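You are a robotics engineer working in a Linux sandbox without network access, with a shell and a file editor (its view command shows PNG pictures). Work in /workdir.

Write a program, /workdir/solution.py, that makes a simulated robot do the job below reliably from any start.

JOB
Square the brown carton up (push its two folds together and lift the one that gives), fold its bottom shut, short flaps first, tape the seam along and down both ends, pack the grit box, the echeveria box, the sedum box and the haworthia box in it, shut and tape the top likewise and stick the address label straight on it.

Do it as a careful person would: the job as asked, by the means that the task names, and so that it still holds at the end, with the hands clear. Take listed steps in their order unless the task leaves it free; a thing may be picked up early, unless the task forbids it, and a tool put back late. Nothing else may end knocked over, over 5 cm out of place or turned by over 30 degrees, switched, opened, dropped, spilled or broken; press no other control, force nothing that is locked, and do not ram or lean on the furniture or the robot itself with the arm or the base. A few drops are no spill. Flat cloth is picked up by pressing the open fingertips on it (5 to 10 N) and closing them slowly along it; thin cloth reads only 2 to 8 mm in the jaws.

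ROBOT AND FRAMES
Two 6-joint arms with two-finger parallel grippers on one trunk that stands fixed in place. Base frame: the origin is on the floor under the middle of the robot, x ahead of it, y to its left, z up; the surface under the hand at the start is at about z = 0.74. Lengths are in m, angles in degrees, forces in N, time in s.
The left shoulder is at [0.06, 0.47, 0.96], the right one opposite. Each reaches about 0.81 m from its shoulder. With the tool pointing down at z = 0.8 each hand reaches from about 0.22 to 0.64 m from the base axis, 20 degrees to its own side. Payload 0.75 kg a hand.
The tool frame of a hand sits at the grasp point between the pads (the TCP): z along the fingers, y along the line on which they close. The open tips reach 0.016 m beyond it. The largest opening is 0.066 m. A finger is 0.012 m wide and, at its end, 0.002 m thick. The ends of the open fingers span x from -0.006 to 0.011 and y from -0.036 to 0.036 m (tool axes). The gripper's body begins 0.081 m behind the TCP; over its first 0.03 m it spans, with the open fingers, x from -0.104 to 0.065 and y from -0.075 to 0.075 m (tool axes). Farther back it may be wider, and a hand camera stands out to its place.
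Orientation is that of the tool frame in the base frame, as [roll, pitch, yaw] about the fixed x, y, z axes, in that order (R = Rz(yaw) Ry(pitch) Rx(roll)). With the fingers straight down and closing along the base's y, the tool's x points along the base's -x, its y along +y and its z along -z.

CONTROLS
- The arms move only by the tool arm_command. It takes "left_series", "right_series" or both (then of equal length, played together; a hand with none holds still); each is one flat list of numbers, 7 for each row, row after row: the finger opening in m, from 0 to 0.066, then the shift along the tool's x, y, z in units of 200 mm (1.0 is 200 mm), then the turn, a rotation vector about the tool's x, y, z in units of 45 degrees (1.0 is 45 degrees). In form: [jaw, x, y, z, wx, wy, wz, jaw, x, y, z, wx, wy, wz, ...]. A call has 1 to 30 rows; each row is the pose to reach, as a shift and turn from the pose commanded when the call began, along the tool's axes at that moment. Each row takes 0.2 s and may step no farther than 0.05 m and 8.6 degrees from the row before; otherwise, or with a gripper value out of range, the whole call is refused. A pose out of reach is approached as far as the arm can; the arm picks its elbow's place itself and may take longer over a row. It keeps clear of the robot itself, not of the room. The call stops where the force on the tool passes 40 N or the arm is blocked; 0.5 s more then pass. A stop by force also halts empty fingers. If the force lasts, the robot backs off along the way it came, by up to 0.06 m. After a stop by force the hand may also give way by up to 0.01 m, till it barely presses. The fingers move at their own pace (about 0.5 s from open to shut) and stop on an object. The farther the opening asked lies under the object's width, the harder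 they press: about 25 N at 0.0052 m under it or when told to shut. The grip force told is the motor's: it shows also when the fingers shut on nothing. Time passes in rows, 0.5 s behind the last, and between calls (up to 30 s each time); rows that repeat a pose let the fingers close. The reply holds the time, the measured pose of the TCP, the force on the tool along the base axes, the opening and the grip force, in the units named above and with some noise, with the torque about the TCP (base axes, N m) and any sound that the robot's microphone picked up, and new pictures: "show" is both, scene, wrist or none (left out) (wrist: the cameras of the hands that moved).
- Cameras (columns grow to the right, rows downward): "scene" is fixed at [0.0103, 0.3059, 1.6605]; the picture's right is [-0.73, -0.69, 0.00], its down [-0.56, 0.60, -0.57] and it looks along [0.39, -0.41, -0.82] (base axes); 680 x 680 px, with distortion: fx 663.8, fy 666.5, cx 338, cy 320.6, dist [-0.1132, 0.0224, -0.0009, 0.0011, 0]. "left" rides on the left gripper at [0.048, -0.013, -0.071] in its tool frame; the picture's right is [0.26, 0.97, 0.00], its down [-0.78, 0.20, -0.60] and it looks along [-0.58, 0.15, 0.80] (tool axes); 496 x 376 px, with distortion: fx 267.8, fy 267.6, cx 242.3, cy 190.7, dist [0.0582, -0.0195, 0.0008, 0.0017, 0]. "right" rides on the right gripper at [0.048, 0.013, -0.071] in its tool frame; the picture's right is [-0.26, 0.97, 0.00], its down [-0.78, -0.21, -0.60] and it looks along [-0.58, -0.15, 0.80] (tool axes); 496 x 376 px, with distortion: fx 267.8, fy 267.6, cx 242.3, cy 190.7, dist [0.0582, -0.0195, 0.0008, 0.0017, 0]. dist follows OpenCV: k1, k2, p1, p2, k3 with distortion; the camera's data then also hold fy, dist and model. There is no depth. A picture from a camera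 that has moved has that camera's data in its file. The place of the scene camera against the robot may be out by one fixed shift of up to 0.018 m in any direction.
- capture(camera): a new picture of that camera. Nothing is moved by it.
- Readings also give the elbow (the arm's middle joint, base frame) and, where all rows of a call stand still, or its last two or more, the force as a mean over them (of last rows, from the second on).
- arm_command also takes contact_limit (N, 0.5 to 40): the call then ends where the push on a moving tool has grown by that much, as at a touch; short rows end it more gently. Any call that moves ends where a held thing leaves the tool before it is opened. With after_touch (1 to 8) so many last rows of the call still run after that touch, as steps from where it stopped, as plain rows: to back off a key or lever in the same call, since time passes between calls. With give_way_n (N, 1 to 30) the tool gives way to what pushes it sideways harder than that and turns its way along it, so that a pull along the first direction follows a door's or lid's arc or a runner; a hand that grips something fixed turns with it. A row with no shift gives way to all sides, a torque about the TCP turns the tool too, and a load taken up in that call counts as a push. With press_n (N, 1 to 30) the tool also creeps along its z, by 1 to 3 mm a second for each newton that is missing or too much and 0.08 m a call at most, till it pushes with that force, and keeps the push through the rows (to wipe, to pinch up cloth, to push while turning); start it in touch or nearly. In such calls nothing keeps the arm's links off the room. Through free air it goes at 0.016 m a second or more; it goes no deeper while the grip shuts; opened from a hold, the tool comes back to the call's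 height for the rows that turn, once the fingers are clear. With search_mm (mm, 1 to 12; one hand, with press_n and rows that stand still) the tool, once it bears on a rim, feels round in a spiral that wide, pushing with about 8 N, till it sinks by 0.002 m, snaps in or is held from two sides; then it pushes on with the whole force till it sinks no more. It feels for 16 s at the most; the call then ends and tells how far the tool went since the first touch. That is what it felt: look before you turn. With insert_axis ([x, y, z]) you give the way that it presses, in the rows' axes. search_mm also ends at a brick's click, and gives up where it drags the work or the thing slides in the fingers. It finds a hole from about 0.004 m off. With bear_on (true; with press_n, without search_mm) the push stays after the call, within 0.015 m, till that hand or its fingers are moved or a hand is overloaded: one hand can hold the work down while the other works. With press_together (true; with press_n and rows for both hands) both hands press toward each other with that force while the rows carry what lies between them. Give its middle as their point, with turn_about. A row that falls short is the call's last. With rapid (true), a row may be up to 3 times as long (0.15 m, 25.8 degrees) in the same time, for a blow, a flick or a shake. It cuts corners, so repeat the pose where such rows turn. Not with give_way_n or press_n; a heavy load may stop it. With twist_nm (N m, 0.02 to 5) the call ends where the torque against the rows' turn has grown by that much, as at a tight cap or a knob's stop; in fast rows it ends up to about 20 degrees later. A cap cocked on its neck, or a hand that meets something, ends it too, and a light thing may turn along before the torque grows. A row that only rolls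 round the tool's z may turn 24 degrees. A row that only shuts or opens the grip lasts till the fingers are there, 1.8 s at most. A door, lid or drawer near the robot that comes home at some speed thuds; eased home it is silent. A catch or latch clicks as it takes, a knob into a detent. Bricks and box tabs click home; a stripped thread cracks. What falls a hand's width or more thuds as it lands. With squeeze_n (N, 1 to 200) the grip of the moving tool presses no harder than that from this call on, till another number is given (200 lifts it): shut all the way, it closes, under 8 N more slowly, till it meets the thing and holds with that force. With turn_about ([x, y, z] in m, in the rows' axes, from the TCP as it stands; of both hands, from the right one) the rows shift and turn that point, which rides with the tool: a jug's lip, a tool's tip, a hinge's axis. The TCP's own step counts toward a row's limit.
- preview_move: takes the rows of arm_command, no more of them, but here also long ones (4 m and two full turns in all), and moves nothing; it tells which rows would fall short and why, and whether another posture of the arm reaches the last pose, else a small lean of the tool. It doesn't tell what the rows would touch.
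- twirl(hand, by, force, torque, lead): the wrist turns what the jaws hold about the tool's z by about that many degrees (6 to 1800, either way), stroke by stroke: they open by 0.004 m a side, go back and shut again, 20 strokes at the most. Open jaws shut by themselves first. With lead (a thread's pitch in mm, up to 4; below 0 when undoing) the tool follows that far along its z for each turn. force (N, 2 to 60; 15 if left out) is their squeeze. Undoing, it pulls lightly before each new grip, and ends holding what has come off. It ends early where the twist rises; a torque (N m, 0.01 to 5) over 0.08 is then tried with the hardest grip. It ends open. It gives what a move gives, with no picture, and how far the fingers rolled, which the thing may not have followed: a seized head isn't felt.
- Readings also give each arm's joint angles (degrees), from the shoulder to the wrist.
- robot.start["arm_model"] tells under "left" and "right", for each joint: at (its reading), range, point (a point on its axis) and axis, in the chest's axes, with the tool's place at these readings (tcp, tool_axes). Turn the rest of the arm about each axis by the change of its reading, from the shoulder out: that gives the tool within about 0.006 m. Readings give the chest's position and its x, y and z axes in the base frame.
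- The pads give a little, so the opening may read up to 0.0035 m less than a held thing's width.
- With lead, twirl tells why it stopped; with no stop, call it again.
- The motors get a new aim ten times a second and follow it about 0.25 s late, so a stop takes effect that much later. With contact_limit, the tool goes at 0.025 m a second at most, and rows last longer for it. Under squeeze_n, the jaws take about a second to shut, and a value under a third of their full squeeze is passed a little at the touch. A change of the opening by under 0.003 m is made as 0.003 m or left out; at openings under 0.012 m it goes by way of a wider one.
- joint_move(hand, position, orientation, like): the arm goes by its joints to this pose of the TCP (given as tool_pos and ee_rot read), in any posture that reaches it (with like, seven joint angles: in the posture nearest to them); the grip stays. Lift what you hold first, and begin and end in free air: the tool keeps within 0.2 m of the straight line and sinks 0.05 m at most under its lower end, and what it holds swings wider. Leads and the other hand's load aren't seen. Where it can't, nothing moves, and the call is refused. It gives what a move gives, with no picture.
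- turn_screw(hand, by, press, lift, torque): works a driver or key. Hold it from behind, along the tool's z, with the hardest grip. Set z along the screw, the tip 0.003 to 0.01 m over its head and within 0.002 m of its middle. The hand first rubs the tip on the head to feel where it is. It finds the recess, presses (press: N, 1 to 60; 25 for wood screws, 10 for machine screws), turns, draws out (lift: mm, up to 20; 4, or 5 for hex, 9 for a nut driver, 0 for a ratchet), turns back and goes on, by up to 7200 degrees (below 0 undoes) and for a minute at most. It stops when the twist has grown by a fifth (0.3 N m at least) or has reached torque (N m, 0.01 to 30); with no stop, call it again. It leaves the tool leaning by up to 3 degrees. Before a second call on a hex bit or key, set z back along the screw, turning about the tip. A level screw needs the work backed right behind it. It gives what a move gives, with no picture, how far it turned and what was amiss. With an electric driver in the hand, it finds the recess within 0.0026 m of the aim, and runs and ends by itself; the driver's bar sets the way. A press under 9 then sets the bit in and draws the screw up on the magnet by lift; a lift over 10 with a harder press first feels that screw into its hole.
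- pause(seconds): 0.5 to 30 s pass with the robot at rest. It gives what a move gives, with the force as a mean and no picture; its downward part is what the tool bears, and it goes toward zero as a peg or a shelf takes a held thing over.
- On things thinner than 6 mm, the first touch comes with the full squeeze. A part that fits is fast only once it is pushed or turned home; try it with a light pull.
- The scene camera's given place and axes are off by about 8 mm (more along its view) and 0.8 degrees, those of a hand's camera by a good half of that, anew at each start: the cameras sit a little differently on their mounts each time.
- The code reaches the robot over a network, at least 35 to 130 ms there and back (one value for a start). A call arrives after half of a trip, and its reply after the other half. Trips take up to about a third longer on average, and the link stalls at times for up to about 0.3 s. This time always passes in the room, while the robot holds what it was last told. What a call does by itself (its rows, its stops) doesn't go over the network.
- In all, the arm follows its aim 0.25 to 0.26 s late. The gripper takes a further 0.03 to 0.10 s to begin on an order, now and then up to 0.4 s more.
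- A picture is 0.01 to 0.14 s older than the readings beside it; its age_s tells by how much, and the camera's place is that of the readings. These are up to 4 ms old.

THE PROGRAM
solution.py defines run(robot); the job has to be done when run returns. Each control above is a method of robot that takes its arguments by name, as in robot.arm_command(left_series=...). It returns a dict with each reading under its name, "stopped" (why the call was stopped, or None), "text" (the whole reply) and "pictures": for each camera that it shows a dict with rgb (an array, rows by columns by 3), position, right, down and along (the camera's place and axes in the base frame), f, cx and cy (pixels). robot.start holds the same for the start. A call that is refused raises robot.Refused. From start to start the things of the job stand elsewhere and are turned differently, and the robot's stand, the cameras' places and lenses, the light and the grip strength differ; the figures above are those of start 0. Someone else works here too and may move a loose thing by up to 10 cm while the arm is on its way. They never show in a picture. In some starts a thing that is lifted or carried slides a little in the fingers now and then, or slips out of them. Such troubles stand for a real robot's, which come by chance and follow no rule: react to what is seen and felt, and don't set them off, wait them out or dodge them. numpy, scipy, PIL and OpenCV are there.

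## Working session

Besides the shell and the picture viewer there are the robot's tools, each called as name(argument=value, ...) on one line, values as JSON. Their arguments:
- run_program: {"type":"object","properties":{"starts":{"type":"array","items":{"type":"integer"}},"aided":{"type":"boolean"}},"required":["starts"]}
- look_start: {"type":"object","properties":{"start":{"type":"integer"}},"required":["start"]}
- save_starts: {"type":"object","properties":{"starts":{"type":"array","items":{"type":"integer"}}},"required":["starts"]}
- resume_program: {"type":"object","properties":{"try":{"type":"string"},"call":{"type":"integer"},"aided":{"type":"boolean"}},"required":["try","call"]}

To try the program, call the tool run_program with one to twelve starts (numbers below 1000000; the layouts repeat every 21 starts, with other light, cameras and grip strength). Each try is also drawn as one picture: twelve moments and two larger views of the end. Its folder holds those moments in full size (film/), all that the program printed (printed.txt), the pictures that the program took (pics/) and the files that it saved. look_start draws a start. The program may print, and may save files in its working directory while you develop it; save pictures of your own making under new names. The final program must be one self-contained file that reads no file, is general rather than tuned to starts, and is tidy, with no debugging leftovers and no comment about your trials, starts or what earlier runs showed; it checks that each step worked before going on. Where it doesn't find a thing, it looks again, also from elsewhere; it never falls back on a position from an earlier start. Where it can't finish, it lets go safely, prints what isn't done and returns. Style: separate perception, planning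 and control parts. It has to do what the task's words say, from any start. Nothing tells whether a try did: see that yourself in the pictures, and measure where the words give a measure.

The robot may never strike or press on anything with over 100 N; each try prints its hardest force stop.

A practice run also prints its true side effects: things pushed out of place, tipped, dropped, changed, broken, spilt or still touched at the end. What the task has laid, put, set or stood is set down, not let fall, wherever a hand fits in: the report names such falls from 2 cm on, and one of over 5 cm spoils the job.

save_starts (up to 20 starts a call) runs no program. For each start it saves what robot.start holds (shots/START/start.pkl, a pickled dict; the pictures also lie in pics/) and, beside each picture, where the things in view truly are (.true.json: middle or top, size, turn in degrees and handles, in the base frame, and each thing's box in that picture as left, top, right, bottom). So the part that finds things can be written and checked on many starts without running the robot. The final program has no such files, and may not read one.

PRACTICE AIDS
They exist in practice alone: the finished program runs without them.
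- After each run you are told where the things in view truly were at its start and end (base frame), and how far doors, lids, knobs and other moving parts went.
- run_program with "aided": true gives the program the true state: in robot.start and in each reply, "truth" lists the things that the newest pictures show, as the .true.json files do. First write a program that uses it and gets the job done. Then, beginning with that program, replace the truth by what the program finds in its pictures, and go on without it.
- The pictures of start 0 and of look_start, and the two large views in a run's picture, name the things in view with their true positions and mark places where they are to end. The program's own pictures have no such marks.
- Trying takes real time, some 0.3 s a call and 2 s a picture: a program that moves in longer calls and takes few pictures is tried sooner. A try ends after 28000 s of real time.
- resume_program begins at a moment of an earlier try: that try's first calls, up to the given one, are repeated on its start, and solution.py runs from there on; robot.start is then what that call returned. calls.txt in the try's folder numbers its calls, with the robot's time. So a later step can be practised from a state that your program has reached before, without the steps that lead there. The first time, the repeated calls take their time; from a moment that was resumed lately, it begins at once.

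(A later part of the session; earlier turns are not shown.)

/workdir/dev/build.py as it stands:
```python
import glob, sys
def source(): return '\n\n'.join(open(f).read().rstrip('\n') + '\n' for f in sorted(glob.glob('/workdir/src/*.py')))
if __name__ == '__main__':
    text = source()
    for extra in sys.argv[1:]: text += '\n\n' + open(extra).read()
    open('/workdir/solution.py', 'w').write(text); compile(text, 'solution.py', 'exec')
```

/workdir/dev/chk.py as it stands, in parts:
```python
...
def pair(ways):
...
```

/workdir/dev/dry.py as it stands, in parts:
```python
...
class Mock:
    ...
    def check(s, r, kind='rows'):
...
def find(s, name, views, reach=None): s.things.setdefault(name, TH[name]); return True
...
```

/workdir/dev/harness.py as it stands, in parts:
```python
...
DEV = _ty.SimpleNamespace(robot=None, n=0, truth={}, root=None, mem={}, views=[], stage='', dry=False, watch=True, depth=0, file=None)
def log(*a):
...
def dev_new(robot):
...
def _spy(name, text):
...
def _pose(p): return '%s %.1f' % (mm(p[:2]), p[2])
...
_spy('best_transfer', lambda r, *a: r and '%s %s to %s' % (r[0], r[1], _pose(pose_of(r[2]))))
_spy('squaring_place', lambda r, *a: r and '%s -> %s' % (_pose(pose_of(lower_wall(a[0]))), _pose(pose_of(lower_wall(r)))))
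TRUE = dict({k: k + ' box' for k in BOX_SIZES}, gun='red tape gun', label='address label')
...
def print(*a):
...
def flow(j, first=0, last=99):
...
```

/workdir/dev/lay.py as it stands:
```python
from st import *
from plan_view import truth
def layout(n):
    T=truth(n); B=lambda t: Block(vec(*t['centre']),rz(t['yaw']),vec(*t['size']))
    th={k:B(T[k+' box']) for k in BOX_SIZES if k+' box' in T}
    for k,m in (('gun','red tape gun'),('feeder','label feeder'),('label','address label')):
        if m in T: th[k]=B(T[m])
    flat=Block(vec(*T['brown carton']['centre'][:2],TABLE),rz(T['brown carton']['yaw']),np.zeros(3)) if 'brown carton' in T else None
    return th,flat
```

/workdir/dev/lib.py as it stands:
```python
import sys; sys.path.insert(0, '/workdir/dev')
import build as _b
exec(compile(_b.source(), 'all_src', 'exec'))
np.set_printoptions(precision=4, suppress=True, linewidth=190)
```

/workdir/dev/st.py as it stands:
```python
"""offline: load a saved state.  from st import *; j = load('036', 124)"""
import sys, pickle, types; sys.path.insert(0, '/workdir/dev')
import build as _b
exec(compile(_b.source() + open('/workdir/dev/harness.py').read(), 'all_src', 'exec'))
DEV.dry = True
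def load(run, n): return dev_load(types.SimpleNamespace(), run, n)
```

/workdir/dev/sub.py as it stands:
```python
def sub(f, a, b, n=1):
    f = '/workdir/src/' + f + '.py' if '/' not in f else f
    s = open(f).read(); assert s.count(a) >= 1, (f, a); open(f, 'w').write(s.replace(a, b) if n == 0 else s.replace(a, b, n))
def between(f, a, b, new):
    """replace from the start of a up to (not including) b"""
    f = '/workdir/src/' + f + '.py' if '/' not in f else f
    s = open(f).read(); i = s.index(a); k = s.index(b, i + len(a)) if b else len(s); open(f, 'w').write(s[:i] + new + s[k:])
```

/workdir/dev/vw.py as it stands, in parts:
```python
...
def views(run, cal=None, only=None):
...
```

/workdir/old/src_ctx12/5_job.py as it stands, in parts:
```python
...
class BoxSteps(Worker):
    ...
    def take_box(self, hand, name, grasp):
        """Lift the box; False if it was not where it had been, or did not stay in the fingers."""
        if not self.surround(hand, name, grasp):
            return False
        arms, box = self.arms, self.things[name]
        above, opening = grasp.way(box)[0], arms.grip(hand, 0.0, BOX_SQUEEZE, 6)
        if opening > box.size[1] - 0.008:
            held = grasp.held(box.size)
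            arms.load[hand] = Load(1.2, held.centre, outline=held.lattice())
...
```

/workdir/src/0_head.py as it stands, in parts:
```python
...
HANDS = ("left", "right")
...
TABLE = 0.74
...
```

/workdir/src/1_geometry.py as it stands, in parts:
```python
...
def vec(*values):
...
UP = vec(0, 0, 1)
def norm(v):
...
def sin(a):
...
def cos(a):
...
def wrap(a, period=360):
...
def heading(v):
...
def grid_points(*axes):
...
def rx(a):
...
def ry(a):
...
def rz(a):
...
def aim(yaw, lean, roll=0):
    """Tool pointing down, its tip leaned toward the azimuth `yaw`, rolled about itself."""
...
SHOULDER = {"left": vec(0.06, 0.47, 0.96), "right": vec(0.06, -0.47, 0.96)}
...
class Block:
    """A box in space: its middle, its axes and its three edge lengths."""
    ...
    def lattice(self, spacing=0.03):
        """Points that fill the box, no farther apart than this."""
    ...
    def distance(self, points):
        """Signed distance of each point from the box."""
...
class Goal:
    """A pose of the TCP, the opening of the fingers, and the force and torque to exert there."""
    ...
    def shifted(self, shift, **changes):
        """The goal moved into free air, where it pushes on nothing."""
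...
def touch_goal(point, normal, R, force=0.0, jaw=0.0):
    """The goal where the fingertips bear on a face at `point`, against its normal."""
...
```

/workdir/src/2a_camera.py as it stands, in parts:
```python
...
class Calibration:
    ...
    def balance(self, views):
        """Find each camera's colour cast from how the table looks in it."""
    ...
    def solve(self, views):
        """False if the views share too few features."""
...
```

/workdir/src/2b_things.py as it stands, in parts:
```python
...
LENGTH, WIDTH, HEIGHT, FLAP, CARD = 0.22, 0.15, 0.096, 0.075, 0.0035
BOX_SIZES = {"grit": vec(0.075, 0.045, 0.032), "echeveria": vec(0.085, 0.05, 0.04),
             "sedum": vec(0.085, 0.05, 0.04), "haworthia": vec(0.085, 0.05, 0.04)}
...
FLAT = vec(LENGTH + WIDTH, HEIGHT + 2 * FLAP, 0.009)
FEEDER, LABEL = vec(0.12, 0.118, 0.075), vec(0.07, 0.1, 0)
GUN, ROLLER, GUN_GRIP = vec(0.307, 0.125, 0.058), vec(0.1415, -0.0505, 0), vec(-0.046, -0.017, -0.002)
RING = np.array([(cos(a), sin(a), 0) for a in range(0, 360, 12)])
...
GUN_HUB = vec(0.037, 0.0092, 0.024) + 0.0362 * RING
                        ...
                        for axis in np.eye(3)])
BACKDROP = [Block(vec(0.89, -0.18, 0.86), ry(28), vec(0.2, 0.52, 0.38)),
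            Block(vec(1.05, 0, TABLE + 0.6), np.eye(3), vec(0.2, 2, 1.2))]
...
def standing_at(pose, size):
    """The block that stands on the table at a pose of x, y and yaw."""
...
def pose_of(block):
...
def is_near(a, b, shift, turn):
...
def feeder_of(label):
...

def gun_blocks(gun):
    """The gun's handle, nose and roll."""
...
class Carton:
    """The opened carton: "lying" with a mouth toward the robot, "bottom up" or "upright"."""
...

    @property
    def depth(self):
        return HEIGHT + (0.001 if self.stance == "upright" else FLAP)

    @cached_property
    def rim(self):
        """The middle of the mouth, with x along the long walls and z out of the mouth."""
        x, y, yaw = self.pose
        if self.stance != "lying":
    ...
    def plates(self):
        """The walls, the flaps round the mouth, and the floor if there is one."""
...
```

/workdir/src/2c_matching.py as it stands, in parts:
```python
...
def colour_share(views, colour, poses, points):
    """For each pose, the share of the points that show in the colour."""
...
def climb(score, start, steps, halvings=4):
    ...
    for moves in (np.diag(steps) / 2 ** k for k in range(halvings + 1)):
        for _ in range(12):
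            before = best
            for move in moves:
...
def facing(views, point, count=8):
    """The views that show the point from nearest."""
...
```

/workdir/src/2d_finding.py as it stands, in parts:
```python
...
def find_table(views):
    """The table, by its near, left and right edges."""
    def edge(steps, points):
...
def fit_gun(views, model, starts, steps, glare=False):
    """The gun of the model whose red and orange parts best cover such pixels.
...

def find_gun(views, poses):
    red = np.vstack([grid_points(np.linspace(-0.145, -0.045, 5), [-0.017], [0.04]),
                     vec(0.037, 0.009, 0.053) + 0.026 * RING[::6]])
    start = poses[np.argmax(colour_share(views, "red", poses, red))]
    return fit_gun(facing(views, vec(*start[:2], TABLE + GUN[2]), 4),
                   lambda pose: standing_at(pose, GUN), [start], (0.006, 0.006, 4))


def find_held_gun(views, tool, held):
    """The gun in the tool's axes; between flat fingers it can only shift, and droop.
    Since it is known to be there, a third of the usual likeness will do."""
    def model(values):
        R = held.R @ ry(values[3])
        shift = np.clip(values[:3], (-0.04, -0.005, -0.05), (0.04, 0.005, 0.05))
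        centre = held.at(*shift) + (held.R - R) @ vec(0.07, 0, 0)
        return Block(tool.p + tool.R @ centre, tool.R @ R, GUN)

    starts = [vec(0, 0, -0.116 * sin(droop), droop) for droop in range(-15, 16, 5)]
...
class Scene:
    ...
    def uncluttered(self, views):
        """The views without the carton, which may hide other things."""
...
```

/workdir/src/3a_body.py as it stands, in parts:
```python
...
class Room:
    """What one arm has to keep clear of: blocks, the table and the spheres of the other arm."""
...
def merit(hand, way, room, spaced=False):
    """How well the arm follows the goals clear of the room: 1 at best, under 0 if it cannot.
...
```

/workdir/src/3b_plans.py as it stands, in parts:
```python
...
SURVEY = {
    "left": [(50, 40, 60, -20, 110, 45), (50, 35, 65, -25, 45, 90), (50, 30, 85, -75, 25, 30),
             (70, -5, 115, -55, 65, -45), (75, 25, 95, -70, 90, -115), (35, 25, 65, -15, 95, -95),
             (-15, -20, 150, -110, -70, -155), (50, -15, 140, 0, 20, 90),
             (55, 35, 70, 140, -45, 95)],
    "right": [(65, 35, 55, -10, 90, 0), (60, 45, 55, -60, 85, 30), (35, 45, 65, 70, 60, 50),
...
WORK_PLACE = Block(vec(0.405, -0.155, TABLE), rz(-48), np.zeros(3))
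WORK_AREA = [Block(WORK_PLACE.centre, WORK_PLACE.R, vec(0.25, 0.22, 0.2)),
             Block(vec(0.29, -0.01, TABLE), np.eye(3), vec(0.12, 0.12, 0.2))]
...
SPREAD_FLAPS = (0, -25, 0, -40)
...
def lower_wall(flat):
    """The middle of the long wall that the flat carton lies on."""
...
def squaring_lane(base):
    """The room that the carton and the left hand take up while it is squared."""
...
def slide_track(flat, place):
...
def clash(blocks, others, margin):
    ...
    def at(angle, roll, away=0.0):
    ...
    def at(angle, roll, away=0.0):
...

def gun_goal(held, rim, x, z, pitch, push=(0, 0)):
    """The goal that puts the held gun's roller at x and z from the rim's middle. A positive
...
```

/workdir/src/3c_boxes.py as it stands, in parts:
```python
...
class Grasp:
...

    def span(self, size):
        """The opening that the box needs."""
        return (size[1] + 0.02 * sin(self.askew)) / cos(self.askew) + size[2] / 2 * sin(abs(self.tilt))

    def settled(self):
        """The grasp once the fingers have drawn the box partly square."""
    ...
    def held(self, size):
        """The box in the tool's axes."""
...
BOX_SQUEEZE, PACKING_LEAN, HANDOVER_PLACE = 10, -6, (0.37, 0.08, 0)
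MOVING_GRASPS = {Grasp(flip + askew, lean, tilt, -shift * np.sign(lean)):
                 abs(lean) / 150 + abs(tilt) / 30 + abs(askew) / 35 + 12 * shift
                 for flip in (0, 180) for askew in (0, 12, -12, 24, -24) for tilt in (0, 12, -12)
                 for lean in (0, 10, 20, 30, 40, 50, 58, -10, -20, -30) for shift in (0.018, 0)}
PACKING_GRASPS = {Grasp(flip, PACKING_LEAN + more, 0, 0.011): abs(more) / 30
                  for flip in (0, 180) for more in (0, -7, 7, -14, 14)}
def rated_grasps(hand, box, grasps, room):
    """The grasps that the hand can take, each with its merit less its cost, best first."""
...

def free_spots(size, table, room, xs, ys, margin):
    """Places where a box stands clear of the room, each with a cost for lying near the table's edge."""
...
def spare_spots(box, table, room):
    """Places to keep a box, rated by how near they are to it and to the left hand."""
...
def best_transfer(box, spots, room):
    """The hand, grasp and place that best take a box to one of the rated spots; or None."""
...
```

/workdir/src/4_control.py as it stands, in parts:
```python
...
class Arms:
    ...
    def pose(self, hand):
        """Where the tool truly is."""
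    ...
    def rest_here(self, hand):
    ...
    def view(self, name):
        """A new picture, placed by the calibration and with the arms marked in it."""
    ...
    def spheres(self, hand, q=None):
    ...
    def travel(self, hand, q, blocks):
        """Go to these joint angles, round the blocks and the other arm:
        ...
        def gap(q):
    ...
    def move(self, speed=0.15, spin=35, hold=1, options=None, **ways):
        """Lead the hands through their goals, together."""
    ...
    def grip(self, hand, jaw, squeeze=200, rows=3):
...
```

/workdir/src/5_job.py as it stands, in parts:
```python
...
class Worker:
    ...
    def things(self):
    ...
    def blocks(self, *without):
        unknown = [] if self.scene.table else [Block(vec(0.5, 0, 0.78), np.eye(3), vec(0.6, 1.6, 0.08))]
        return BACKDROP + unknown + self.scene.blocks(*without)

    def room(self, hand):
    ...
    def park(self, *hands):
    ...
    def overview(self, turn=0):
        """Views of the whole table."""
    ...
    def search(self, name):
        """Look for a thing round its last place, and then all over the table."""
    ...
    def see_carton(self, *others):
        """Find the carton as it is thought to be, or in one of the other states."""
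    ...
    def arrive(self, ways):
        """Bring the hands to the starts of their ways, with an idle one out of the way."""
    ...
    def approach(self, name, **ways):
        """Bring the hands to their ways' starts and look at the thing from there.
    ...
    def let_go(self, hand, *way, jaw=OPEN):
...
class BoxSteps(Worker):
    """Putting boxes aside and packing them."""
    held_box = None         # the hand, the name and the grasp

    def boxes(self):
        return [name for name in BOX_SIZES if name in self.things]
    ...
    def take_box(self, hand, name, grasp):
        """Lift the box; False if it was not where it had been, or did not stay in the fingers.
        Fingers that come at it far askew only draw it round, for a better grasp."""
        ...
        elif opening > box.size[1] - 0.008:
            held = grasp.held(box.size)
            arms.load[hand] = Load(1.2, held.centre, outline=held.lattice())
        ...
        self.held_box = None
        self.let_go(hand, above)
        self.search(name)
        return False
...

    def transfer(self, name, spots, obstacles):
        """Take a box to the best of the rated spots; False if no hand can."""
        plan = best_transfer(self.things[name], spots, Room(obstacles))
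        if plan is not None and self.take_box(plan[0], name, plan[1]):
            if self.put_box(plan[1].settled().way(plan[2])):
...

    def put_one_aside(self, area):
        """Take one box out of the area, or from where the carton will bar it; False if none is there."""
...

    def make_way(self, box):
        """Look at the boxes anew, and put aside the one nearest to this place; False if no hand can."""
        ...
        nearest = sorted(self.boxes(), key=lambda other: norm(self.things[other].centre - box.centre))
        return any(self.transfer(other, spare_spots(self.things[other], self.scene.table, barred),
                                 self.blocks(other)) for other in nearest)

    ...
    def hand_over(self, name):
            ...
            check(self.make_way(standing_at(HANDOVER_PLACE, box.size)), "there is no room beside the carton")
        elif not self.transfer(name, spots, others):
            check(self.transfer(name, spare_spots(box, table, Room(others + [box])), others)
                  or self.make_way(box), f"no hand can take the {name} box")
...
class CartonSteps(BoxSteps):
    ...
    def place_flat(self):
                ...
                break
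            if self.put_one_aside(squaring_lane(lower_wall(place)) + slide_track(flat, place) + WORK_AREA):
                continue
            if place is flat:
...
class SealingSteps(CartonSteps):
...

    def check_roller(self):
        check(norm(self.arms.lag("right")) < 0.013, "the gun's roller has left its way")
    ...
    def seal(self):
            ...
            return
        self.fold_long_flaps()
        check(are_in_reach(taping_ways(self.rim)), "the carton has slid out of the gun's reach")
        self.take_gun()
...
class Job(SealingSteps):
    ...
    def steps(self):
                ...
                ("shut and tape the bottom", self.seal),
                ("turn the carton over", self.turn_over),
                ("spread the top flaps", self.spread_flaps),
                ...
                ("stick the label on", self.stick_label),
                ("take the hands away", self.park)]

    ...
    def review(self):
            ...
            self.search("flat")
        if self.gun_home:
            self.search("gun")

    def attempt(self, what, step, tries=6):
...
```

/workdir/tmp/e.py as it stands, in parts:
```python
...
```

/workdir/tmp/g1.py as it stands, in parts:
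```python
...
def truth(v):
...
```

```bash
cd /workdir && cp -r src old/src_085b 2>/dev/null; ./py - <<'E'
from sub import *
# things
sub('2b_things', '''BACKDROP = [''', '''GUN_RESTS = [(np.eye(3), GUN[2] / 2), (ry(-7) @ rx(90), 0.046), (ry(-21) @ rx(-90), 0.049)]
BACKDROP = [''')
sub('2b_things', '''def gun_blocks(gun):''', '''def label_guard(label):
    """The room to leave round the label, which a mere brush would pull off its feeder."""
    return replace(label, size=LABEL + vec(0.03, 0.03, 0.05))


def resting_gun(pose, rest):
    """The gun in one of its rests: lying on its plate, or on edge on its roller or its roll."""
    return Block(vec(pose[0], pose[1], TABLE + rest[1]), rz(pose[2]) @ rest[0], GUN)


def lies_flat(gun):
    return gun.R[2, 2] > 0.9


def gun_blocks(gun):''')
between('2d_finding', 'def find_gun(views, poses):', 'def find_held_gun', '''def find_gun(views, poses):
    """The gun is taken to lie flat, unless it shows clearly better on edge."""
    red = np.vstack([grid_points(np.linspace(-0.145, -0.045, 5), [-0.017], [0.011]),
                     GUN_HUB.mean(0) + 0.026 * RING[::6]])

    def fit(rest):
        start = poses[np.argmax(colour_share(views, "red", poses, red @ rest[0].T + rest[1] * UP))]
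        return fit_gun(facing(views, vec(*start[:2], TABLE + GUN[2]), 4),
                       partial(resting_gun, rest=rest), [start], (0.006, 0.006, 4))

    flat = fit(GUN_RESTS[0])
    if flat[1] > 1.7:
        return flat
    return max(flat, *map(fit, GUN_RESTS[1:]), key=lambda found: found[1] + 0.3 * lies_flat(found[0]))


''')
sub('3b_plans', '''def gun_goal(held, rim''', '''def tipping_ways(gun):
    """Ways for the shut fingers to push a gun that stands on edge over onto its plate."""
    face = gun.at(*GUN_HUB.mean(0)) + 0.03 * UP
    for turn, lean in itertools.product((0, -45, 45), (0, 15, 30)):
        touch = touch_goal(face, gun.R[:, 2], aim(heading(face - SHOULDER["right"]) + turn, lean))
        yield [touch.shifted(gun.way(0, 0, away) + rise * UP)
               for away, rise in ((0.04, 0.06), (0.04, 0), (-0.06, 0), (-0.06, 0.06))]


def homing_ways(gun, home):
    """Ways to slide a lying gun by its handle to its home, or failing that part of the way there."""
    shift = vec(*(home.centre - gun.centre)[:2], wrap(home.yaw - gun.yaw))
    for part, lean, roll in itertools.product((1, 0.5), (48, 30, 10, -10), (180, 0)):
        stations = (standing_at(pose_of(gun) + part * t * shift, GUN) for t in np.linspace(0, 1, 5))
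        slide = [Goal(at.at(-0.06, *GUN_GRIP[1:]), aim(at.yaw, lean, roll), 0.045) for at in stations]
        yield [slide[0].shifted(0.06 * UP), *slide, slide[-1].shifted(0.06 * UP)]


def gun_goal(held, rim''')
# boxes
sub('3c_boxes', '''    @property
    def askew(self):
        return abs(wrap(self.turn, 180))

    def span(self, size):
        """The opening that the box needs."""
        return (size[1] + 0.02 * sin(self.askew)) / cos(self.askew) + size[2] / 2 * sin(abs(self.tilt))
''', '''    def span(self, size):
        """The opening that the box needs."""
        askew = abs(wrap(self.turn, 180))
        return (size[1] + 0.02 * sin(askew)) / cos(askew) + size[2] / 2 * sin(abs(self.tilt))
''')
sub('3c_boxes', 'askew in (0, 12, -12, 24, -24)', 'askew in (0, 12, -12)')
sub('3c_boxes', '''PACKING_GRASPS = ''', '''PLAIN_GRASPS = {grasp: cost for grasp, cost in MOVING_GRASPS.items()
                if grasp.turn % 180 == grasp.tilt == 0}
PACKING_GRASPS = ''')
sub('3c_boxes', '''def free_spots(''', '''def handiness(box, room, grasps=MOVING_GRASPS):
    """The rating of the best grasp of either hand; over 0.3 where the box is easy to take."""
    return max((value for hand in HANDS for value, _ in rated_grasps(hand, box, grasps, room)), default=-9)


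def drawing_way(box, place, R):
    """The fingertips pressing on a box's top and drawing it to a place."""
    def on(block, force, rise=0.0):
        return touch_goal(block.at(0, 0, box.size[2] / 2 + rise), UP, R, force, 0.018)

    return [on(box, 0, 0.06), on(box, 0, 0.012), on(box, 0), on(box, 6),
            on(place, 6), on(place, 0), on(place, 0, 0.06)]


def best_drawing(box, table, room):
    """The hand, way and place to draw a box out of a nook, to where it is easier to take; or None."""
    def stays_clear(place):
        gaps = [room.gap(replace(box, centre=centre).lattice(0.015), 0, table=False)
                for centre in np.linspace(box.centre, place.centre, 6)]
        return table.distance(place.centre - box.size[2] * UP) < -0.015 and min(gaps) >= min(gaps[0], 0.008)

    places = (replace(box, centre=box.centre + length * rz(toward)[:, 0])
              for length in (0.035, 0.06, 0.09) for toward in range(0, 360, 20))
    rated = [(handiness(place, room, PLAIN_GRASPS) - 3 * norm(place.centre - box.centre), place)
             for place in filter(stays_clear, places)]
    for value, place in sorted(rated, key=lambda pair: -pair[0])[:6]:
        for lean, hand, turn in itertools.product((15, 30, 45, 55), HANDS, (0, -25, 25, -50, 50)):
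            way = drawing_way(box, place, aim(heading(box.centre - SHOULDER[hand]) + turn, lean))
            if value > 0 and merit(hand, way, room) > 0.5:
                return hand, way, place
    return None


def free_spots(''')
# job
sub('5_job', '''        return BACKDROP + unknown + self.scene.blocks(*without)
''', '''        guard = [label_guard(self.things["label"])] if "label" in self.things.keys() - without else []
        return BACKDROP + unknown + guard + self.scene.blocks(*without)
''')
between('5_job', '''        """Lift the box; False if it was not where it had been''', '''            held = grasp.held(box.size)''', '''        """Lift the box; False if it was not where it had been, or did not stay in the fingers."""
        if not self.surround(hand, name, grasp):
            return False
        arms, box = self.arms, self.things[name]
        opening = arms.grip(hand, 0.0, BOX_SQUEEZE, 6)
        if opening > box.size[1] - 0.008:
''')
sub('5_job', '''        self.let_go(hand, above)
''', '''        self.let_go(hand, grasp.way(box)[0])
''')
between('5_job', '''    def transfer(self, name, spots, obstacles):''', '''        if plan is not None and self.take_box''', '''    def draw_out(self, name):
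        """Draw a box out of its nook; False if no hand can."""
        plan = best_drawing(self.things[name], self.scene.table, Room(self.blocks(name)))
        if plan is not None and self.approach(name, **{plan[0]: plan[1]}):
            hand, way, self.things[name] = plan
            for part, speed in ((slice(2), 0.08), (slice(2, 6), 0.025), (slice(6, 7), 0.08)):
                self.arms.move(**{hand: way[part]}, speed=speed)
            self.search(name)
        return plan is not None

    def transfer(self, name, spots):
        """Take a box to the best of the rated spots, or first out of its nook; False if no hand can."""
        room = Room(self.blocks(name))
        if self.drawn.count(name) < 4 and handiness(self.things[name], room) < 0.1 and self.draw_out(name):
            self.drawn += (name,)
            return True
        plan = best_transfer(self.things[name], spots, room)
''')
sub('5_job', '''    held_box = None         # the hand, the name and the grasp
''', '''    held_box = None         # the hand, the name and the grasp
    drawn = ()              # the names of the boxes that have been drawn out of nooks
''')
between('5_job', '''    def put_one_aside(self, area):''', '''    def make_way(''', '''    def put_one_aside(self, area, fussy=False):
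        """Take one box out of the area; if `fussy`, also from where it will be hard to take
        once the carton stands open. False if none is there."""
        later = Carton("upright", pose_of(WORK_PLACE), 0, SPREAD_FLAPS).plates()
        fixed = Room(self.blocks("flat", "carton", *BOX_SIZES) + later)
        for name in self.boxes():
            box = self.things[name]
            if clash(area, [box], 0.005) or fussy and handiness(box, fixed) < 0.3:
                for barred in (self.blocks(name, "flat") + area + later, self.blocks(name) + [box]):
                    if self.transfer(name, spare_spots(box, self.scene.table, Room(barred))):
                        return True
        return False

''')
sub('5_job', '''        return any(self.transfer(other, spare_spots(self.things[other], self.scene.table, barred),
                                 self.blocks(other)) for other in nearest)''', '''        return any(self.transfer(other, spare_spots(self.things[other], self.scene.table, barred))
                   for other in nearest)''')
sub('5_job', '''        elif not self.transfer(name, spots, others):
            check(self.transfer(name, spare_spots(box, table, Room(others + [box])), others)''', '''        elif not self.transfer(name, spots):
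            check(self.transfer(name, spare_spots(box, table, Room(others + [box])))''')
sub('5_job', '''        for _ in range(12):
            flat = self.things["flat"]''', '''        for k in range(16):
            flat = self.things["flat"]''')
sub('5_job', '''            if self.put_one_aside(squaring_lane(lower_wall(place)) + slide_track(flat, place) + WORK_AREA):
                continue''', '''            area = squaring_lane(lower_wall(place)) + slide_track(flat, place) + WORK_AREA
            if self.put_one_aside(area, fussy=place is flat and k < 12):
                continue''')
sub('5_job', '''    def check_roller(self):''', '''    def fetch_gun(self):
        """Tip a gun that has left the hand back onto its plate, and slide it home."""
        if self.gun_home is None:
            return
        arms = self.arms
        for last in (False, False, False, True):
            self.search("gun")
            gun, room = self.things["gun"], Room(self.blocks("gun"))
            ways = homing_ways(gun, self.gun_home) if lies_flat(gun) else tipping_ways(gun)
            way = next((way for way in ways if merit("right", way, room) > 0.3), None)
            if last or way is None or lies_flat(gun) and is_near(pose_of(gun), pose_of(self.gun_home), 0.03, 15):
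                break
            self.arrive({"right": way})
            arms.move(right=way[1], speed=0.08)
            arms.grip("right", 0.0, rows=5)
            arms.move(right=[replace(goal, jaw=0.0) for goal in way[2:-1]], speed=0.04, spin=20)
            self.let_go("right", way[-1], jaw=way[-1].jaw)
        check(lies_flat(gun), "the tape gun stands on edge")
        self.gun_home = None

    def check_roller(self):''')
sub('5_job', '''        self.fold_long_flaps()
        check(are_in_reach''', '''        self.fetch_gun()
        self.fold_long_flaps()
        check(are_in_reach''')
sub('5_job', '''                ("turn the carton over", self.turn_over),''', '''                ("see the tape gun home", self.fetch_gun),
                ("turn the carton over", self.turn_over),''')
sub('5_job', '''                ("take the hands away", self.park)]''', '''                ("see the tape gun home", self.fetch_gun),
                ("take the hands away", self.park)]''')
sub('5_job', '''        if self.gun_home:
            self.search("gun")
''', '')
E
grep -n "see gun" runs/082_start44/log.txt runs/078_start13/log.txt | awk '{print $(NF-5),$(NF-4)}' | tr '\n' ';'; cat src/2c_matching.py | sed -n 60,165p
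```

```text
sure 1.55;sure 1.80;sure 1.63;sure 1.95;sure 1.98;def seen_mean(samples, unseen=0.0):
    """The mean over the views that show each point, drawn to 0 where few do."""
    total = count = 0
    for values in samples:
        total, count = total + np.nan_to_num(values), count + np.isfinite(values)
    return np.where(count, total / (count + 0.3), unseen)


def colour_share(views, colour, poses, points):
    """For each pose, the share of the points that show in the colour."""
    def share(spots):
        return seen_mean(view.sample(likeness(view, colour), spots) for view in views).mean(-1)

    poses = np.reshape(poses, (-1, 3))
    return np.concatenate([share(placed(poses[k:k + 10000], points)) for k in range(0, len(poses), 10000)])


def edge_contrast(views, size, poses, reach, wary=0.7):
    """For each pose, how clearly the edges on all four sides of a block show, from 0 to 1.
    Edges that have the table on their inner side count for less, by the share `wary`."""
    half = vec(size[0], size[1], 0) / 2
    rim, out = np.array([(rz(turn) @ vec(1, t, 0) * half, rz(turn)[:, 0] * reach)
                         for turn in (0, 90, 180, 270)
                         for t in np.linspace(-0.8, 0.8, 6)]).transpose(1, 0, 2)
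    top = [placed(poses, rim + size[2] * UP + side * out) for side in (-1, 1)]
    foot = [placed(poses, rim + shift) for shift in (reach * UP, out)]

    def contrast(view, inner, outer):
        step = view.sample(view.colours, inner) - view.sample(view.colours, outer)
        step = np.sqrt(step ** 2 @ np.float32([1, 1, 0.6]))
        return step / (step + 0.2) * (1 - wary * view.sample(likeness(view, "table"), inner))

    def contrasts():
        for view in views:
            yield contrast(view, *top)
            if size[2] < 0.05:
                faced = (unit(view.p - foot[1]) * (top[1] - top[0])).sum(-1) > 0.4 * reach
                yield np.where(faced, contrast(view, *foot), math.nan)

    sides = seen_mean(contrasts(), 0.27).reshape(len(top[0]), 4, -1).mean(-1)
    return np.sqrt(sides + 0.02).mean(-1) ** 2


def silhouette(view, solids):
    """The pixels that convex solids cover, each given by its corners."""
    mask = np.zeros(view.free.shape, np.uint8)
    for corners in solids:
        depth = ((corners - view.p) @ view.R[2] - 0.015)[:, None]
        ahead = depth[:, 0] > 0
        if ahead.any():
            if not ahead.all():
                a, b, da, db = corners[ahead, None], corners[~ahead], depth[ahead, None], depth[~ahead]
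                corners = np.vstack([a[:, 0], *(a + (b - a) * da / (da - db))])
            cv2.fillConvexPoly(mask, cv2.convexHull(np.int32(16 * view.project(corners))), 1, shift=4)
    return mask


def total(image, mask):
    return cv2.mean(image, mask)[0] * cv2.countNonZero(mask)


def climb(score, start, steps, halvings=4):
    """The values near `start` with the highest score, by a pattern search."""
    best = np.array(start, float)
    height = score(best)
    for moves in (np.diag(steps) / 2 ** k for k in range(halvings + 1)):
        for _ in range(12):
            before = best
            for move in moves:
                for trial in (best + move, best - move):
                    if (value := score(trial)) > height:
                        best, height = trial, value
                        break
            if best is before:
                break
            while (value := score(2 * best - before)) > height:
                before, best, height = best, 2 * best - before, value
    return best


def best_of(score, starts, steps):
    return climb(score, max(starts, key=score), steps)


def poses_round(centre, reach, step, yaws):
    offsets = np.arange(-round(reach / step), round(reach / step) + 1) * step
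    return grid_points(centre[0] + offsets, centre[1] + offsets, yaws)


def leading(poses, scores, count):
    order = np.argsort(-scores)[:count]
    return poses[order], scores[order]


def peaks(poses, scores, count):
    """The best poses, with their scores, round each of a few places that lie apart."""
    while count and len(poses):
        near = np.linalg.norm(poses[:, :2] - poses[np.argmax(scores), :2], axis=1) < 0.05
        yield leading(poses[near], scores[near], 1000)
        poses, scores, count = poses[~near], scores[~near], count - 1


def facing(views, point, count=8):
    """The views that show the point from nearest."""
    shown = [view for view in views if np.isfinite(view.sample(view.colours, point[None])).all()]
    return sorted(shown, key=lambda view: norm(view.p - point) / view.K[0, 0])[:count] or views
```

```bash
cd /workdir && cat > tmp/nk.py <<'E'
from lib import *
import lay, time, sys
later = Carton("upright", pose_of(WORK_PLACE), 0, SPREAD_FLAPS).plates()
table = Block(vec(0.62, -0.2, 0.24), np.eye(3), vec(0.7, 1.2, 1))
flat = standing_at((*(vec(0.425, -0.15, 0) + rz(-80)[:, 0] * WIDTH / 2)[:2], -80), FLAT)
B = lambda b: Block(b.centre, b.R, b.size)
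rng = np.random.default_rng(int(sys.argv[1])); from collections import Counter; C = Counter()
for n in range(20):
    th, _ = lay.layout(n)
    if 'label' not in th: continue
    lab = Block(th['label'].centre, th['label'].R, LABEL)
    fixed = BACKDROP + [feeder_of(lab), label_guard(lab)]
    for name in BOX_SIZES:
        if name not in th or th[name].centre[0] < 0.44: continue
        for k in range(3):
            p = pose_of(th[name])
            if k:
                for _ in range(50):
                    q = p + np.r_[rng.uniform(0.06, 0.1) * rz(rng.uniform(0, 360))[:2, 0], 0]
                    if Room(fixed[:-1] + [flat]).gap(standing_at(q, BOX_SIZES[name]).lattice(0.01), 0, False) > 0.002 and table.distance(vec(*q[:2], 0.5)) < -0.02: break
                p = q
            box = standing_at(p, BOX_SIZES[name]); hl = handiness(box, Room(fixed + later))
            C['all'] += 1
            if hl >= 0.3 or clash(later, [box], 0): continue
            out = []
            for tag, extra in (('flat', [flat]), ('open', later)):
                room = Room(fixed + extra); h = handiness(box, room); t = time.time()
                d = best_drawing(box, table, room) if h < 0.1 else None
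                s = 'grasp' if h >= 0.1 else 'draw' if d else 'poor' if h > -9 else 'NONE'; C[tag, s] += 1
                out.append('%s %5.2f %s %s' % (tag, h, s, '%s %s %.1fs' % (d[0][0], np.round(d[2].centre[:2] - box.centre[:2], 2), time.time() - t) if d else ''))
            print(n, name[:4], k, np.round(p, 2), '|', ' | '.join(out), flush=True)
print(C)
E
./py tmp/nk.py 0
```

```text
0 hawo 1 [  0.52   0.03 -84.  ] | flat -0.10 draw l [-0.04  0.  ] 0.7s | open -0.10 draw l [-0.04  0.  ] 1.4s
4 sedu 1 [ 0.5   0.15 88.  ] | flat -0.84 draw l [-0.05  0.04] 1.3s | open -0.84 draw l [-0.05  0.04] 1.8s
4 sedu 2 [ 0.54  0.12 88.  ] | flat -9.00 NONE  | open -9.00 NONE 
5 hawo 0 [  0.53   0.09 101.  ] | flat -0.90 draw l [-0.06  0.02] 0.9s | open -0.90 draw l [-0.06  0.02] 1.3s
6 grit 2 [  0.6    0.11 -86.  ] | flat -9.00 NONE  | open -9.00 NONE 
6 hawo 1 [  0.6    0.03 179.  ] | flat -0.22 poor  | open -0.22 poor 
6 hawo 2 [  0.54   0.01 179.  ] | flat  0.03 draw l [-0.04  0.08] 0.5s | open -0.29 draw l [-0.04  0.08] 1.3s
7 eche 0 [   0.54    0.04 -109.  ] | flat  0.10 grasp  | open -9.00 draw l [-0.07  0.06] 1.3s
7 eche 1 [   0.58   -0.04 -109.  ] | flat  0.28 grasp  | open -9.00 NONE 
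7 eche 2 [   0.54    0.12 -109.  ] | flat -9.00 NONE  | open -9.00 NONE 
8 grit 1 [ 0.54  0.16 83.  ] | flat -0.04 draw l [-0.06  0.02] 1.1s | open -0.04 draw l [-0.06  0.02] 1.6s
8 grit 2 [ 0.63  0.23 83.  ] | flat  0.15 grasp  | open  0.15 grasp 
8 hawo 1 [   0.57    0.1  -103.  ] | flat -9.00 NONE  | open -9.00 NONE 
9 grit 0 [  0.59   0.19 179.  ] | flat  0.14 grasp  | open  0.14 grasp 
9 hawo 0 [ 0.52  0.1  40.  ] | flat  0.29 grasp  | open  0.29 grasp 
11 grit 0 [ 0.46  0.16 92.  ] | flat  0.07 draw l [-0.06  0.02] 1.4s | open  0.07 draw l [-0.06  0.02] 1.9s
11 hawo 2 [  0.57   0.07 178.  ] | flat  0.27 grasp  | open  0.27 grasp 
12 hawo 0 [ 0.53  0.01 23.  ] | flat  0.41 grasp  | open -0.77 draw l [-0.04  0.08] 1.3s
12 hawo 1 [ 0.44  0.01 23.  ] | flat  0.59 grasp  | open -0.35 draw l [0.01 0.06] 1.2s
12 hawo 2 [ 0.61  0.01 23.  ] | flat -0.34 poor  | open -9.00 NONE 
13 grit 0 [  0.62  -0.05 151.  ] | flat -9.00 NONE  | open -9.00 NONE 
13 grit 1 [  0.65  -0.13 151.  ] | flat -0.72 draw r [-0.02 -0.09] 0.2s | open -9.00 NONE 
13 grit 2 [  0.61  -0.14 151.  ] | flat  0.02 draw r [ 0.02 -0.09] 0.2s | open -9.00 NONE 
13 sedu 0 [  0.47   0.04 115.  ] | flat  0.13 grasp  | open  0.13 grasp 
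15 eche 0 [ 0.63  0.17 -7.  ] | flat -0.21 draw l [-0.02  0.03] 0.6s | open -0.21 draw l [-0.02  0.03] 0.8s
16 hawo 0 [ 0.54  0.08 66.  ] | flat -0.35 draw l [-0.05  0.04] 0.7s | open -0.73 draw l [-0.05  0.04] 1.0s
16 hawo 1 [ 0.58  0.15 66.  ] | flat  0.05 draw l [-0.05  0.04] 0.5s | open  0.05 draw l [-0.05  0.04] 0.6s
17 grit 2 [   0.55    0.08 -110.  ] | flat  0.11 grasp  | open  0.11 grasp 
Counter({'all': 138, ('open', 'draw'): 12, ('flat', 'draw'): 11, ('flat', 'grasp'): 10, ('open', 'NONE'): 9, ('open', 'grasp'): 6, ('flat', 'NONE'): 5, ('flat', 'poor'): 2, ('open', 'poor'): 1})
```

```bash
cd /workdir && ./py - <<'E'
from sub import *
between('3c_boxes', 'def drawing_way(box, place, R):', 'def free_spots(', '''def drawing_way(box, place, offset, R):
    """The fingertips pressing on a box's top, so far from its middle, and drawing it to a place."""
    def on(block, force, rise=0.0, back=0.0):
        point = block.at(offset, 0, box.size[2] / 2 + rise) - back * R[:, 2]
        return touch_goal(point, UP, R, force, 0.018)

    return [on(box, 0, 0.025, 0.05), on(box, 0, 0.01), on(box, 0), on(box, 6),
            on(place, 6), on(place, 0), on(place, 0, 0.025, 0.05)]


def best_drawing(box, table, room):
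    """The hand, way and place to draw a box out of a nook, to where it is easier to take; or None."""
    def gap(block):
        return room.gap(block.lattice(0.015), 0, table=False)

    def is_free(place):
        track = (replace(box, centre=centre) for centre in np.linspace(box.centre, place.centre, 6))
        return (table.distance(place.centre - box.size[2] * UP) < -0.015
                and min(map(gap, track)) > min(gap(box), 0.008) - 0.002)

    def worth(place):
        return (max(handiness(place, room, PLAIN_GRASPS), -0.5) + 10 * min(gap(place), 0.04)
                - 3 * norm(place.centre - box.centre) - 2 * place.centre[0])

    places = (replace(box, centre=box.centre + length * rz(toward)[:, 0])
              for length in (0.035, 0.06, 0.09) for toward in range(0, 360, 20))
    places = sorted([box, *filter(is_free, places)], key=worth, reverse=True)
    for place in itertools.islice(itertools.takewhile(lambda place: place is not box, places), 5):
        for offset, lean, hand, turn, roll in itertools.product(
                (0, 0.027, -0.027), (15, 30, 45, 60), HANDS, (0, -25, 25, -50, 50), (0, 180)):
            way = drawing_way(box, place, offset, aim(heading(box.centre - SHOULDER[hand]) + turn, lean, roll))
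            if merit(hand, way[::2], room, True) > 0.2:
                return hand, way, place
    return None


''')
E
./py tmp/nk.py 0 | cut -c1-150; ./py tmp/nk.py 1 | grep "NONE\|poor" | cut -c1-170
```

```text
0 hawo 1 [  0.52   0.03 -84.  ] | flat -0.10 draw l [-0.08  0.03] 0.6s | open -0.10 draw l [-0.07  0.06] 1.4s
4 sedu 1 [ 0.5   0.15 88.  ] | flat -0.84 draw l [-0.06  0.  ] 1.3s | open -0.84 draw l [-0.06  0.  ] 1.7s
4 sedu 2 [ 0.54  0.12 88.  ] | flat -9.00 NONE  | open -9.00 NONE 
5 hawo 0 [  0.53   0.09 101.  ] | flat -0.90 draw l [-0.06  0.02] 0.9s | open -0.90 draw l [-0.06  0.02] 1.4s
6 grit 2 [  0.6    0.11 -86.  ] | flat -9.00 draw l [-0.09  0.  ] 0.8s | open -9.00 draw l [-0.09  0.  ] 1.0s
6 hawo 1 [  0.6    0.03 179.  ] | flat -0.22 draw l [-0.08  0.03] 0.4s | open -0.22 draw l [-0.08  0.03] 0.7s
6 hawo 2 [  0.54   0.01 179.  ] | flat  0.03 draw l [-0.07  0.06] 0.6s | open -0.29 draw l [-0.04  0.08] 1.2s
7 eche 0 [   0.54    0.04 -109.  ] | flat  0.10 grasp  | open -9.00 draw l [-0.08  0.03] 1.3s
7 eche 1 [   0.58   -0.04 -109.  ] | flat  0.28 grasp  | open -9.00 NONE 
7 eche 2 [   0.54    0.12 -109.  ] | flat -9.00 draw l [-0.09  0.  ] 0.9s | open -9.00 draw l [-0.09  0.  ] 1.2s
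8 grit 1 [ 0.54  0.16 83.  ] | flat -0.04 draw l [-0.06  0.  ] 1.1s | open -0.04 draw l [-0.06  0.  ] 1.4s
8 grit 2 [ 0.63  0.23 83.  ] | flat  0.15 grasp  | open  0.15 grasp 
8 hawo 1 [   0.57    0.1  -103.  ] | flat -9.00 NONE  | open -9.00 NONE 
9 grit 0 [  0.59   0.19 179.  ] | flat  0.14 grasp  | open  0.14 grasp 
9 hawo 0 [ 0.52  0.1  40.  ] | flat  0.29 grasp  | open  0.29 grasp 
11 grit 0 [ 0.46  0.16 92.  ] | flat  0.07 draw l [-0.06  0.  ] 1.4s | open  0.07 draw l [-0.06  0.  ] 1.9s
11 hawo 2 [  0.57   0.07 178.  ] | flat  0.27 grasp  | open  0.27 grasp 
12 hawo 0 [ 0.53  0.01 23.  ] | flat  0.41 grasp  | open -0.77 draw l [-0.07  0.06] 1.4s
12 hawo 1 [ 0.44  0.01 23.  ] | flat  0.59 grasp  | open -0.35 draw l [-0.04  0.08] 1.4s
12 hawo 2 [ 0.61  0.01 23.  ] | flat -0.34 draw r [ 0.02 -0.09] 0.4s | open -9.00 draw l [-0.03 -0.02] 0.7s
13 grit 0 [  0.62  -0.05 151.  ] | flat -9.00 draw r [ 0.01 -0.03] 0.2s | open -9.00 NONE 
13 grit 1 [  0.65  -0.13 151.  ] | flat -0.72 draw r [-0.02 -0.09] 0.2s | open -9.00 draw r [-0.03 -0.02] 1.1s
13 grit 2 [  0.61  -0.14 151.  ] | flat  0.02 draw r [ 0.02 -0.09] 0.3s | open -9.00 draw r [-0.02 -0.09] 0.9s
13 sedu 0 [  0.47   0.04 115.  ] | flat  0.13 grasp  | open  0.13 grasp 
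15 eche 0 [ 0.63  0.17 -7.  ] | flat -0.21 draw l [-0.08  0.03] 0.7s | open -0.21 draw l [-0.08  0.03] 0.8s
16 hawo 0 [ 0.54  0.08 66.  ] | flat -0.35 draw l [-0.09  0.  ] 0.7s | open -0.73 draw l [-0.09  0.  ] 1.2s
16 hawo 1 [ 0.58  0.15 66.  ] | flat  0.05 draw l [-0.06  0.02] 0.6s | open  0.05 draw l [-0.06  0.02] 0.7s
17 grit 2 [   0.55    0.08 -110.  ] | flat  0.11 grasp  | open  0.11 grasp 
Counter({'all': 138, ('open', 'draw'): 18, ('flat', 'draw'): 16, ('flat', 'grasp'): 10, ('open', 'grasp'): 6, ('open', 'NONE'): 4, ('flat', 'NONE'): 2
12 hawo 2 [ 0.61  0.   23.  ] | flat -0.20 draw r [ 0.02 -0.09] 0.4s | open -9.00 NONE 
13 grit 0 [  0.62  -0.05 151.  ] | flat -9.00 draw r [ 0.01 -0.03] 0.2s | open -9.00 NONE 
13 grit 1 [  0.62  -0.12 151.  ] | flat -0.43 draw r [-0.01 -0.06] 0.3s | open -9.00 NONE 
Counter({'all': 138, ('flat', 'draw'): 15, ('open', 'draw'): 14, ('flat', 'grasp'): 6, ('open', 'grasp'): 4, ('open', 'NONE'): 3})
```

```bash
cd /workdir && ./py - <<'E'
from sub import *
sub('/workdir/dev/harness.py', "_spy('squaring_place'", "_spy('best_drawing', lambda r, *a: r and '%s %s -> %s tool %s' % (r[0], _pose(pose_of(a[0])), _pose(pose_of(r[2])), np.round(r[1][0].R[:, 2], 2)))\n_spy('find_gun', lambda r, *a: '%s up %.2f %.2f sure %.2f true %s' % (_pose(pose_of(r[0])), r[0].R[2, 2], r[0].R[2, 1], r[1], [DEV.truth.get('red tape gun', {}).get(k) for k in ('centre', 'yaw', 'tilt')]))\n_spy('squaring_place'")
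E
for n in 13 5 19 0; do ./go $n 4; done; ./py -c "
import pickle; print(sorted(pickle.load(open('/workdir/tmp/gauged.pkl','rb'))))"
```

```text
   MOCK: arms 27 mm apart after call 517 rows spread the top flaps ['spread_flaps', 'move', 'arm_command']
885 ALL DONE
885 end at call 885 real 37 s
dry run ok, calls up to 885
   MOCK: arms 27 mm apart after call 451 rows spread the top flaps ['spread_flaps', 'move', 'arm_command']
817 ALL DONE
817 end at call 817 real 33 s
dry run ok, calls up to 817
   MOCK: arms 27 mm apart after call 444 rows spread the top flaps ['spread_flaps', 'move', 'arm_command']
809 ALL DONE
809 end at call 809 real 27 s
dry run ok, calls up to 809
   MOCK: arms 27 mm apart after call 413 rows spread the top flaps ['spread_flaps', 'move', 'arm_command']
785 ALL DONE
785 end at call 785 real 29 s
dry run ok, calls up to 785
[0, 3, 5, 8, 13, 19, 20]
```

```bash
cd /workdir && cp tmp/e.py tmp/e_flow.py && cat > tmp/e_gun.py <<'E'
def trial(robot):
    j = dev_new(robot); arms, scene, views, wide = j.arms, j.scene, [], []
    scene.carton = Carton("bottom up", vec(0.41, -0.168, -47), 2, (90,) * 4, (45,) * 4, 1)
    j.park()
    for hand in HANDS:
        for q in SURVEY[hand]:
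            if Room(j.blocks()).gap(*arms.spheres(hand, vec(*q))) < 0.02: log('skip', q); continue
            arms.travel(hand, vec(*q), j.blocks()); views.append(arms.view(hand)); wide.append(arms.view("scene"))
        j.park(hand)
    views += [max(wide, key=lambda view: view.free.mean())] + j.overview()
    check(arms.calibration.solve(views), "calib"); arms.calibration.balance(views)
    for hand in HANDS: arms.rest_here(hand)
    scene.table = find_table(views)
    for name in ("label", *reversed(BOX_SIZES)):
        if not scene.find(name, scene.uncluttered(views)): log('missing', name)
    j.gun_home = j.things["gun"] = standing_at((0.6, -0.59, 26), GUN)
    j.see_carton()
    flow(j, 5, 6)
    j.search("gun"); j.park()
E
python3 dev/build.py dev/harness.py tmp/e_gun.py
```

```text
(no output)
```

resume_program(try="085_start96", call=454, aided=true)

```text
start 96: the program ran to its end; ended at 931 s after 251 calls; force stops 0; side effects: none; picture: runs/087_start96/film.png
truly, at the start (base frame, m): grit box middle [0.367, 0.151, 0.756], turned -27.0 degrees; brown carton inside top [0.449, -0.165, 0.818], turned -99.0 degrees; echeveria box middle [0.391, 0.046, 0.76], turned 121.0 degrees; sedum box middle [0.481, 0.239, 0.76], turned -19.0 degrees; haworthia box middle [0.533, 0.013, 0.76], turned 23.0 degrees; address label middle [0.629, 0.142, 0.815], turned -68.0 degrees; brown carton left bottom flap middle [0.415, -0.123, 0.748], turned to 0.0 degrees (shut 90.0, open 0.0); brown carton front bottom flap middle [0.405, -0.157, 0.742], turned to 0.0 degrees (shut 90.0, open 0.0); brown carton back bottom flap middle [0.381, -0.305, 0.751], turned to 0.0 degrees (shut 90.0, open 0.0); brown carton left wall middle [0.496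, -0.137, 0.748], turned to 2.0 degrees (shut 90.0, open 0.0); brown carton right bottom flap middle [0.379, -0.341, 0.744], turned to -0.0 degrees (shut 90.0, open 0.0); brown carton back wall middle [0.466, -0.319, 0.751], turned to 178.0 degrees (shut 90.0, open 0.0); brown carton left top flap middle [0.578, -0.15, 0.748], turned to 0.0 degrees (shut 90.0, open 0.0); brown carton right wall middle [0.46, -0.354, 0.744], turned to 2.0 degrees (shut 90.0, open 0.0); brown carton front top flap middle [0.576, -0.186, 0.742], turned to 0.0 degrees (shut 90.0, open 0.0); label feeder middle [0.66, 0.155, 0.777], turned -68.0 degrees
truly, at the end (base frame, m): brown carton middle [0.497, -0.079, 0.864], turned -67.0 degrees; grit box middle [0.368, 0.167, 0.756], turned -36.0 degrees; echeveria box middle [0.377, 0.261, 0.76], turned 90.0 degrees; sedum box middle [0.481, 0.239, 0.76], turned -19.0 degrees; red tape gun middle [0.604, -0.6, 0.769], turned 25.0 degrees
truly, parts that move: brown carton left bottom flap turns from 90 (shut) to 0 (open) degrees: 0 at the start, 0 to 90 on the way, 90 at the end; brown carton front bottom flap turns from 90 (shut) to 0 (open) degrees: 0 at the start, 0 to 90.3 on the way, 90.2 at the end; brown carton back bottom flap turns from 90 (shut) to 0 (open) degrees: 0 at the start, 0 to 90.3 on the way, 90.3 at the end; brown carton left wall turns from 90 (shut) to 0 (open) degrees: 2 at the start, 2 to 92.3 on the way, 92.3 at the end; brown carton right bottom flap turns from 90 (shut) to 0 (open) degrees: -0 at the start, -0 to 90 on the way, 90 at the end; brown carton back wall turns from 90 (shut) to 0 (open) degrees: 178 at the start, 87.7 to 178 on the way, 87.7 at the end; brown carton left top flap turns from 90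 (shut) to 0 (open) degrees: 0 at the start, 0 to 0 on the way, 0 at the end; brown carton right wall turns from 90 (shut) to 0 (open) degrees: 2 at the start, 2 to 92.3 on the way, 92.3 at the end
244 ALL DONE
249 end at call 249 real 376 s
```

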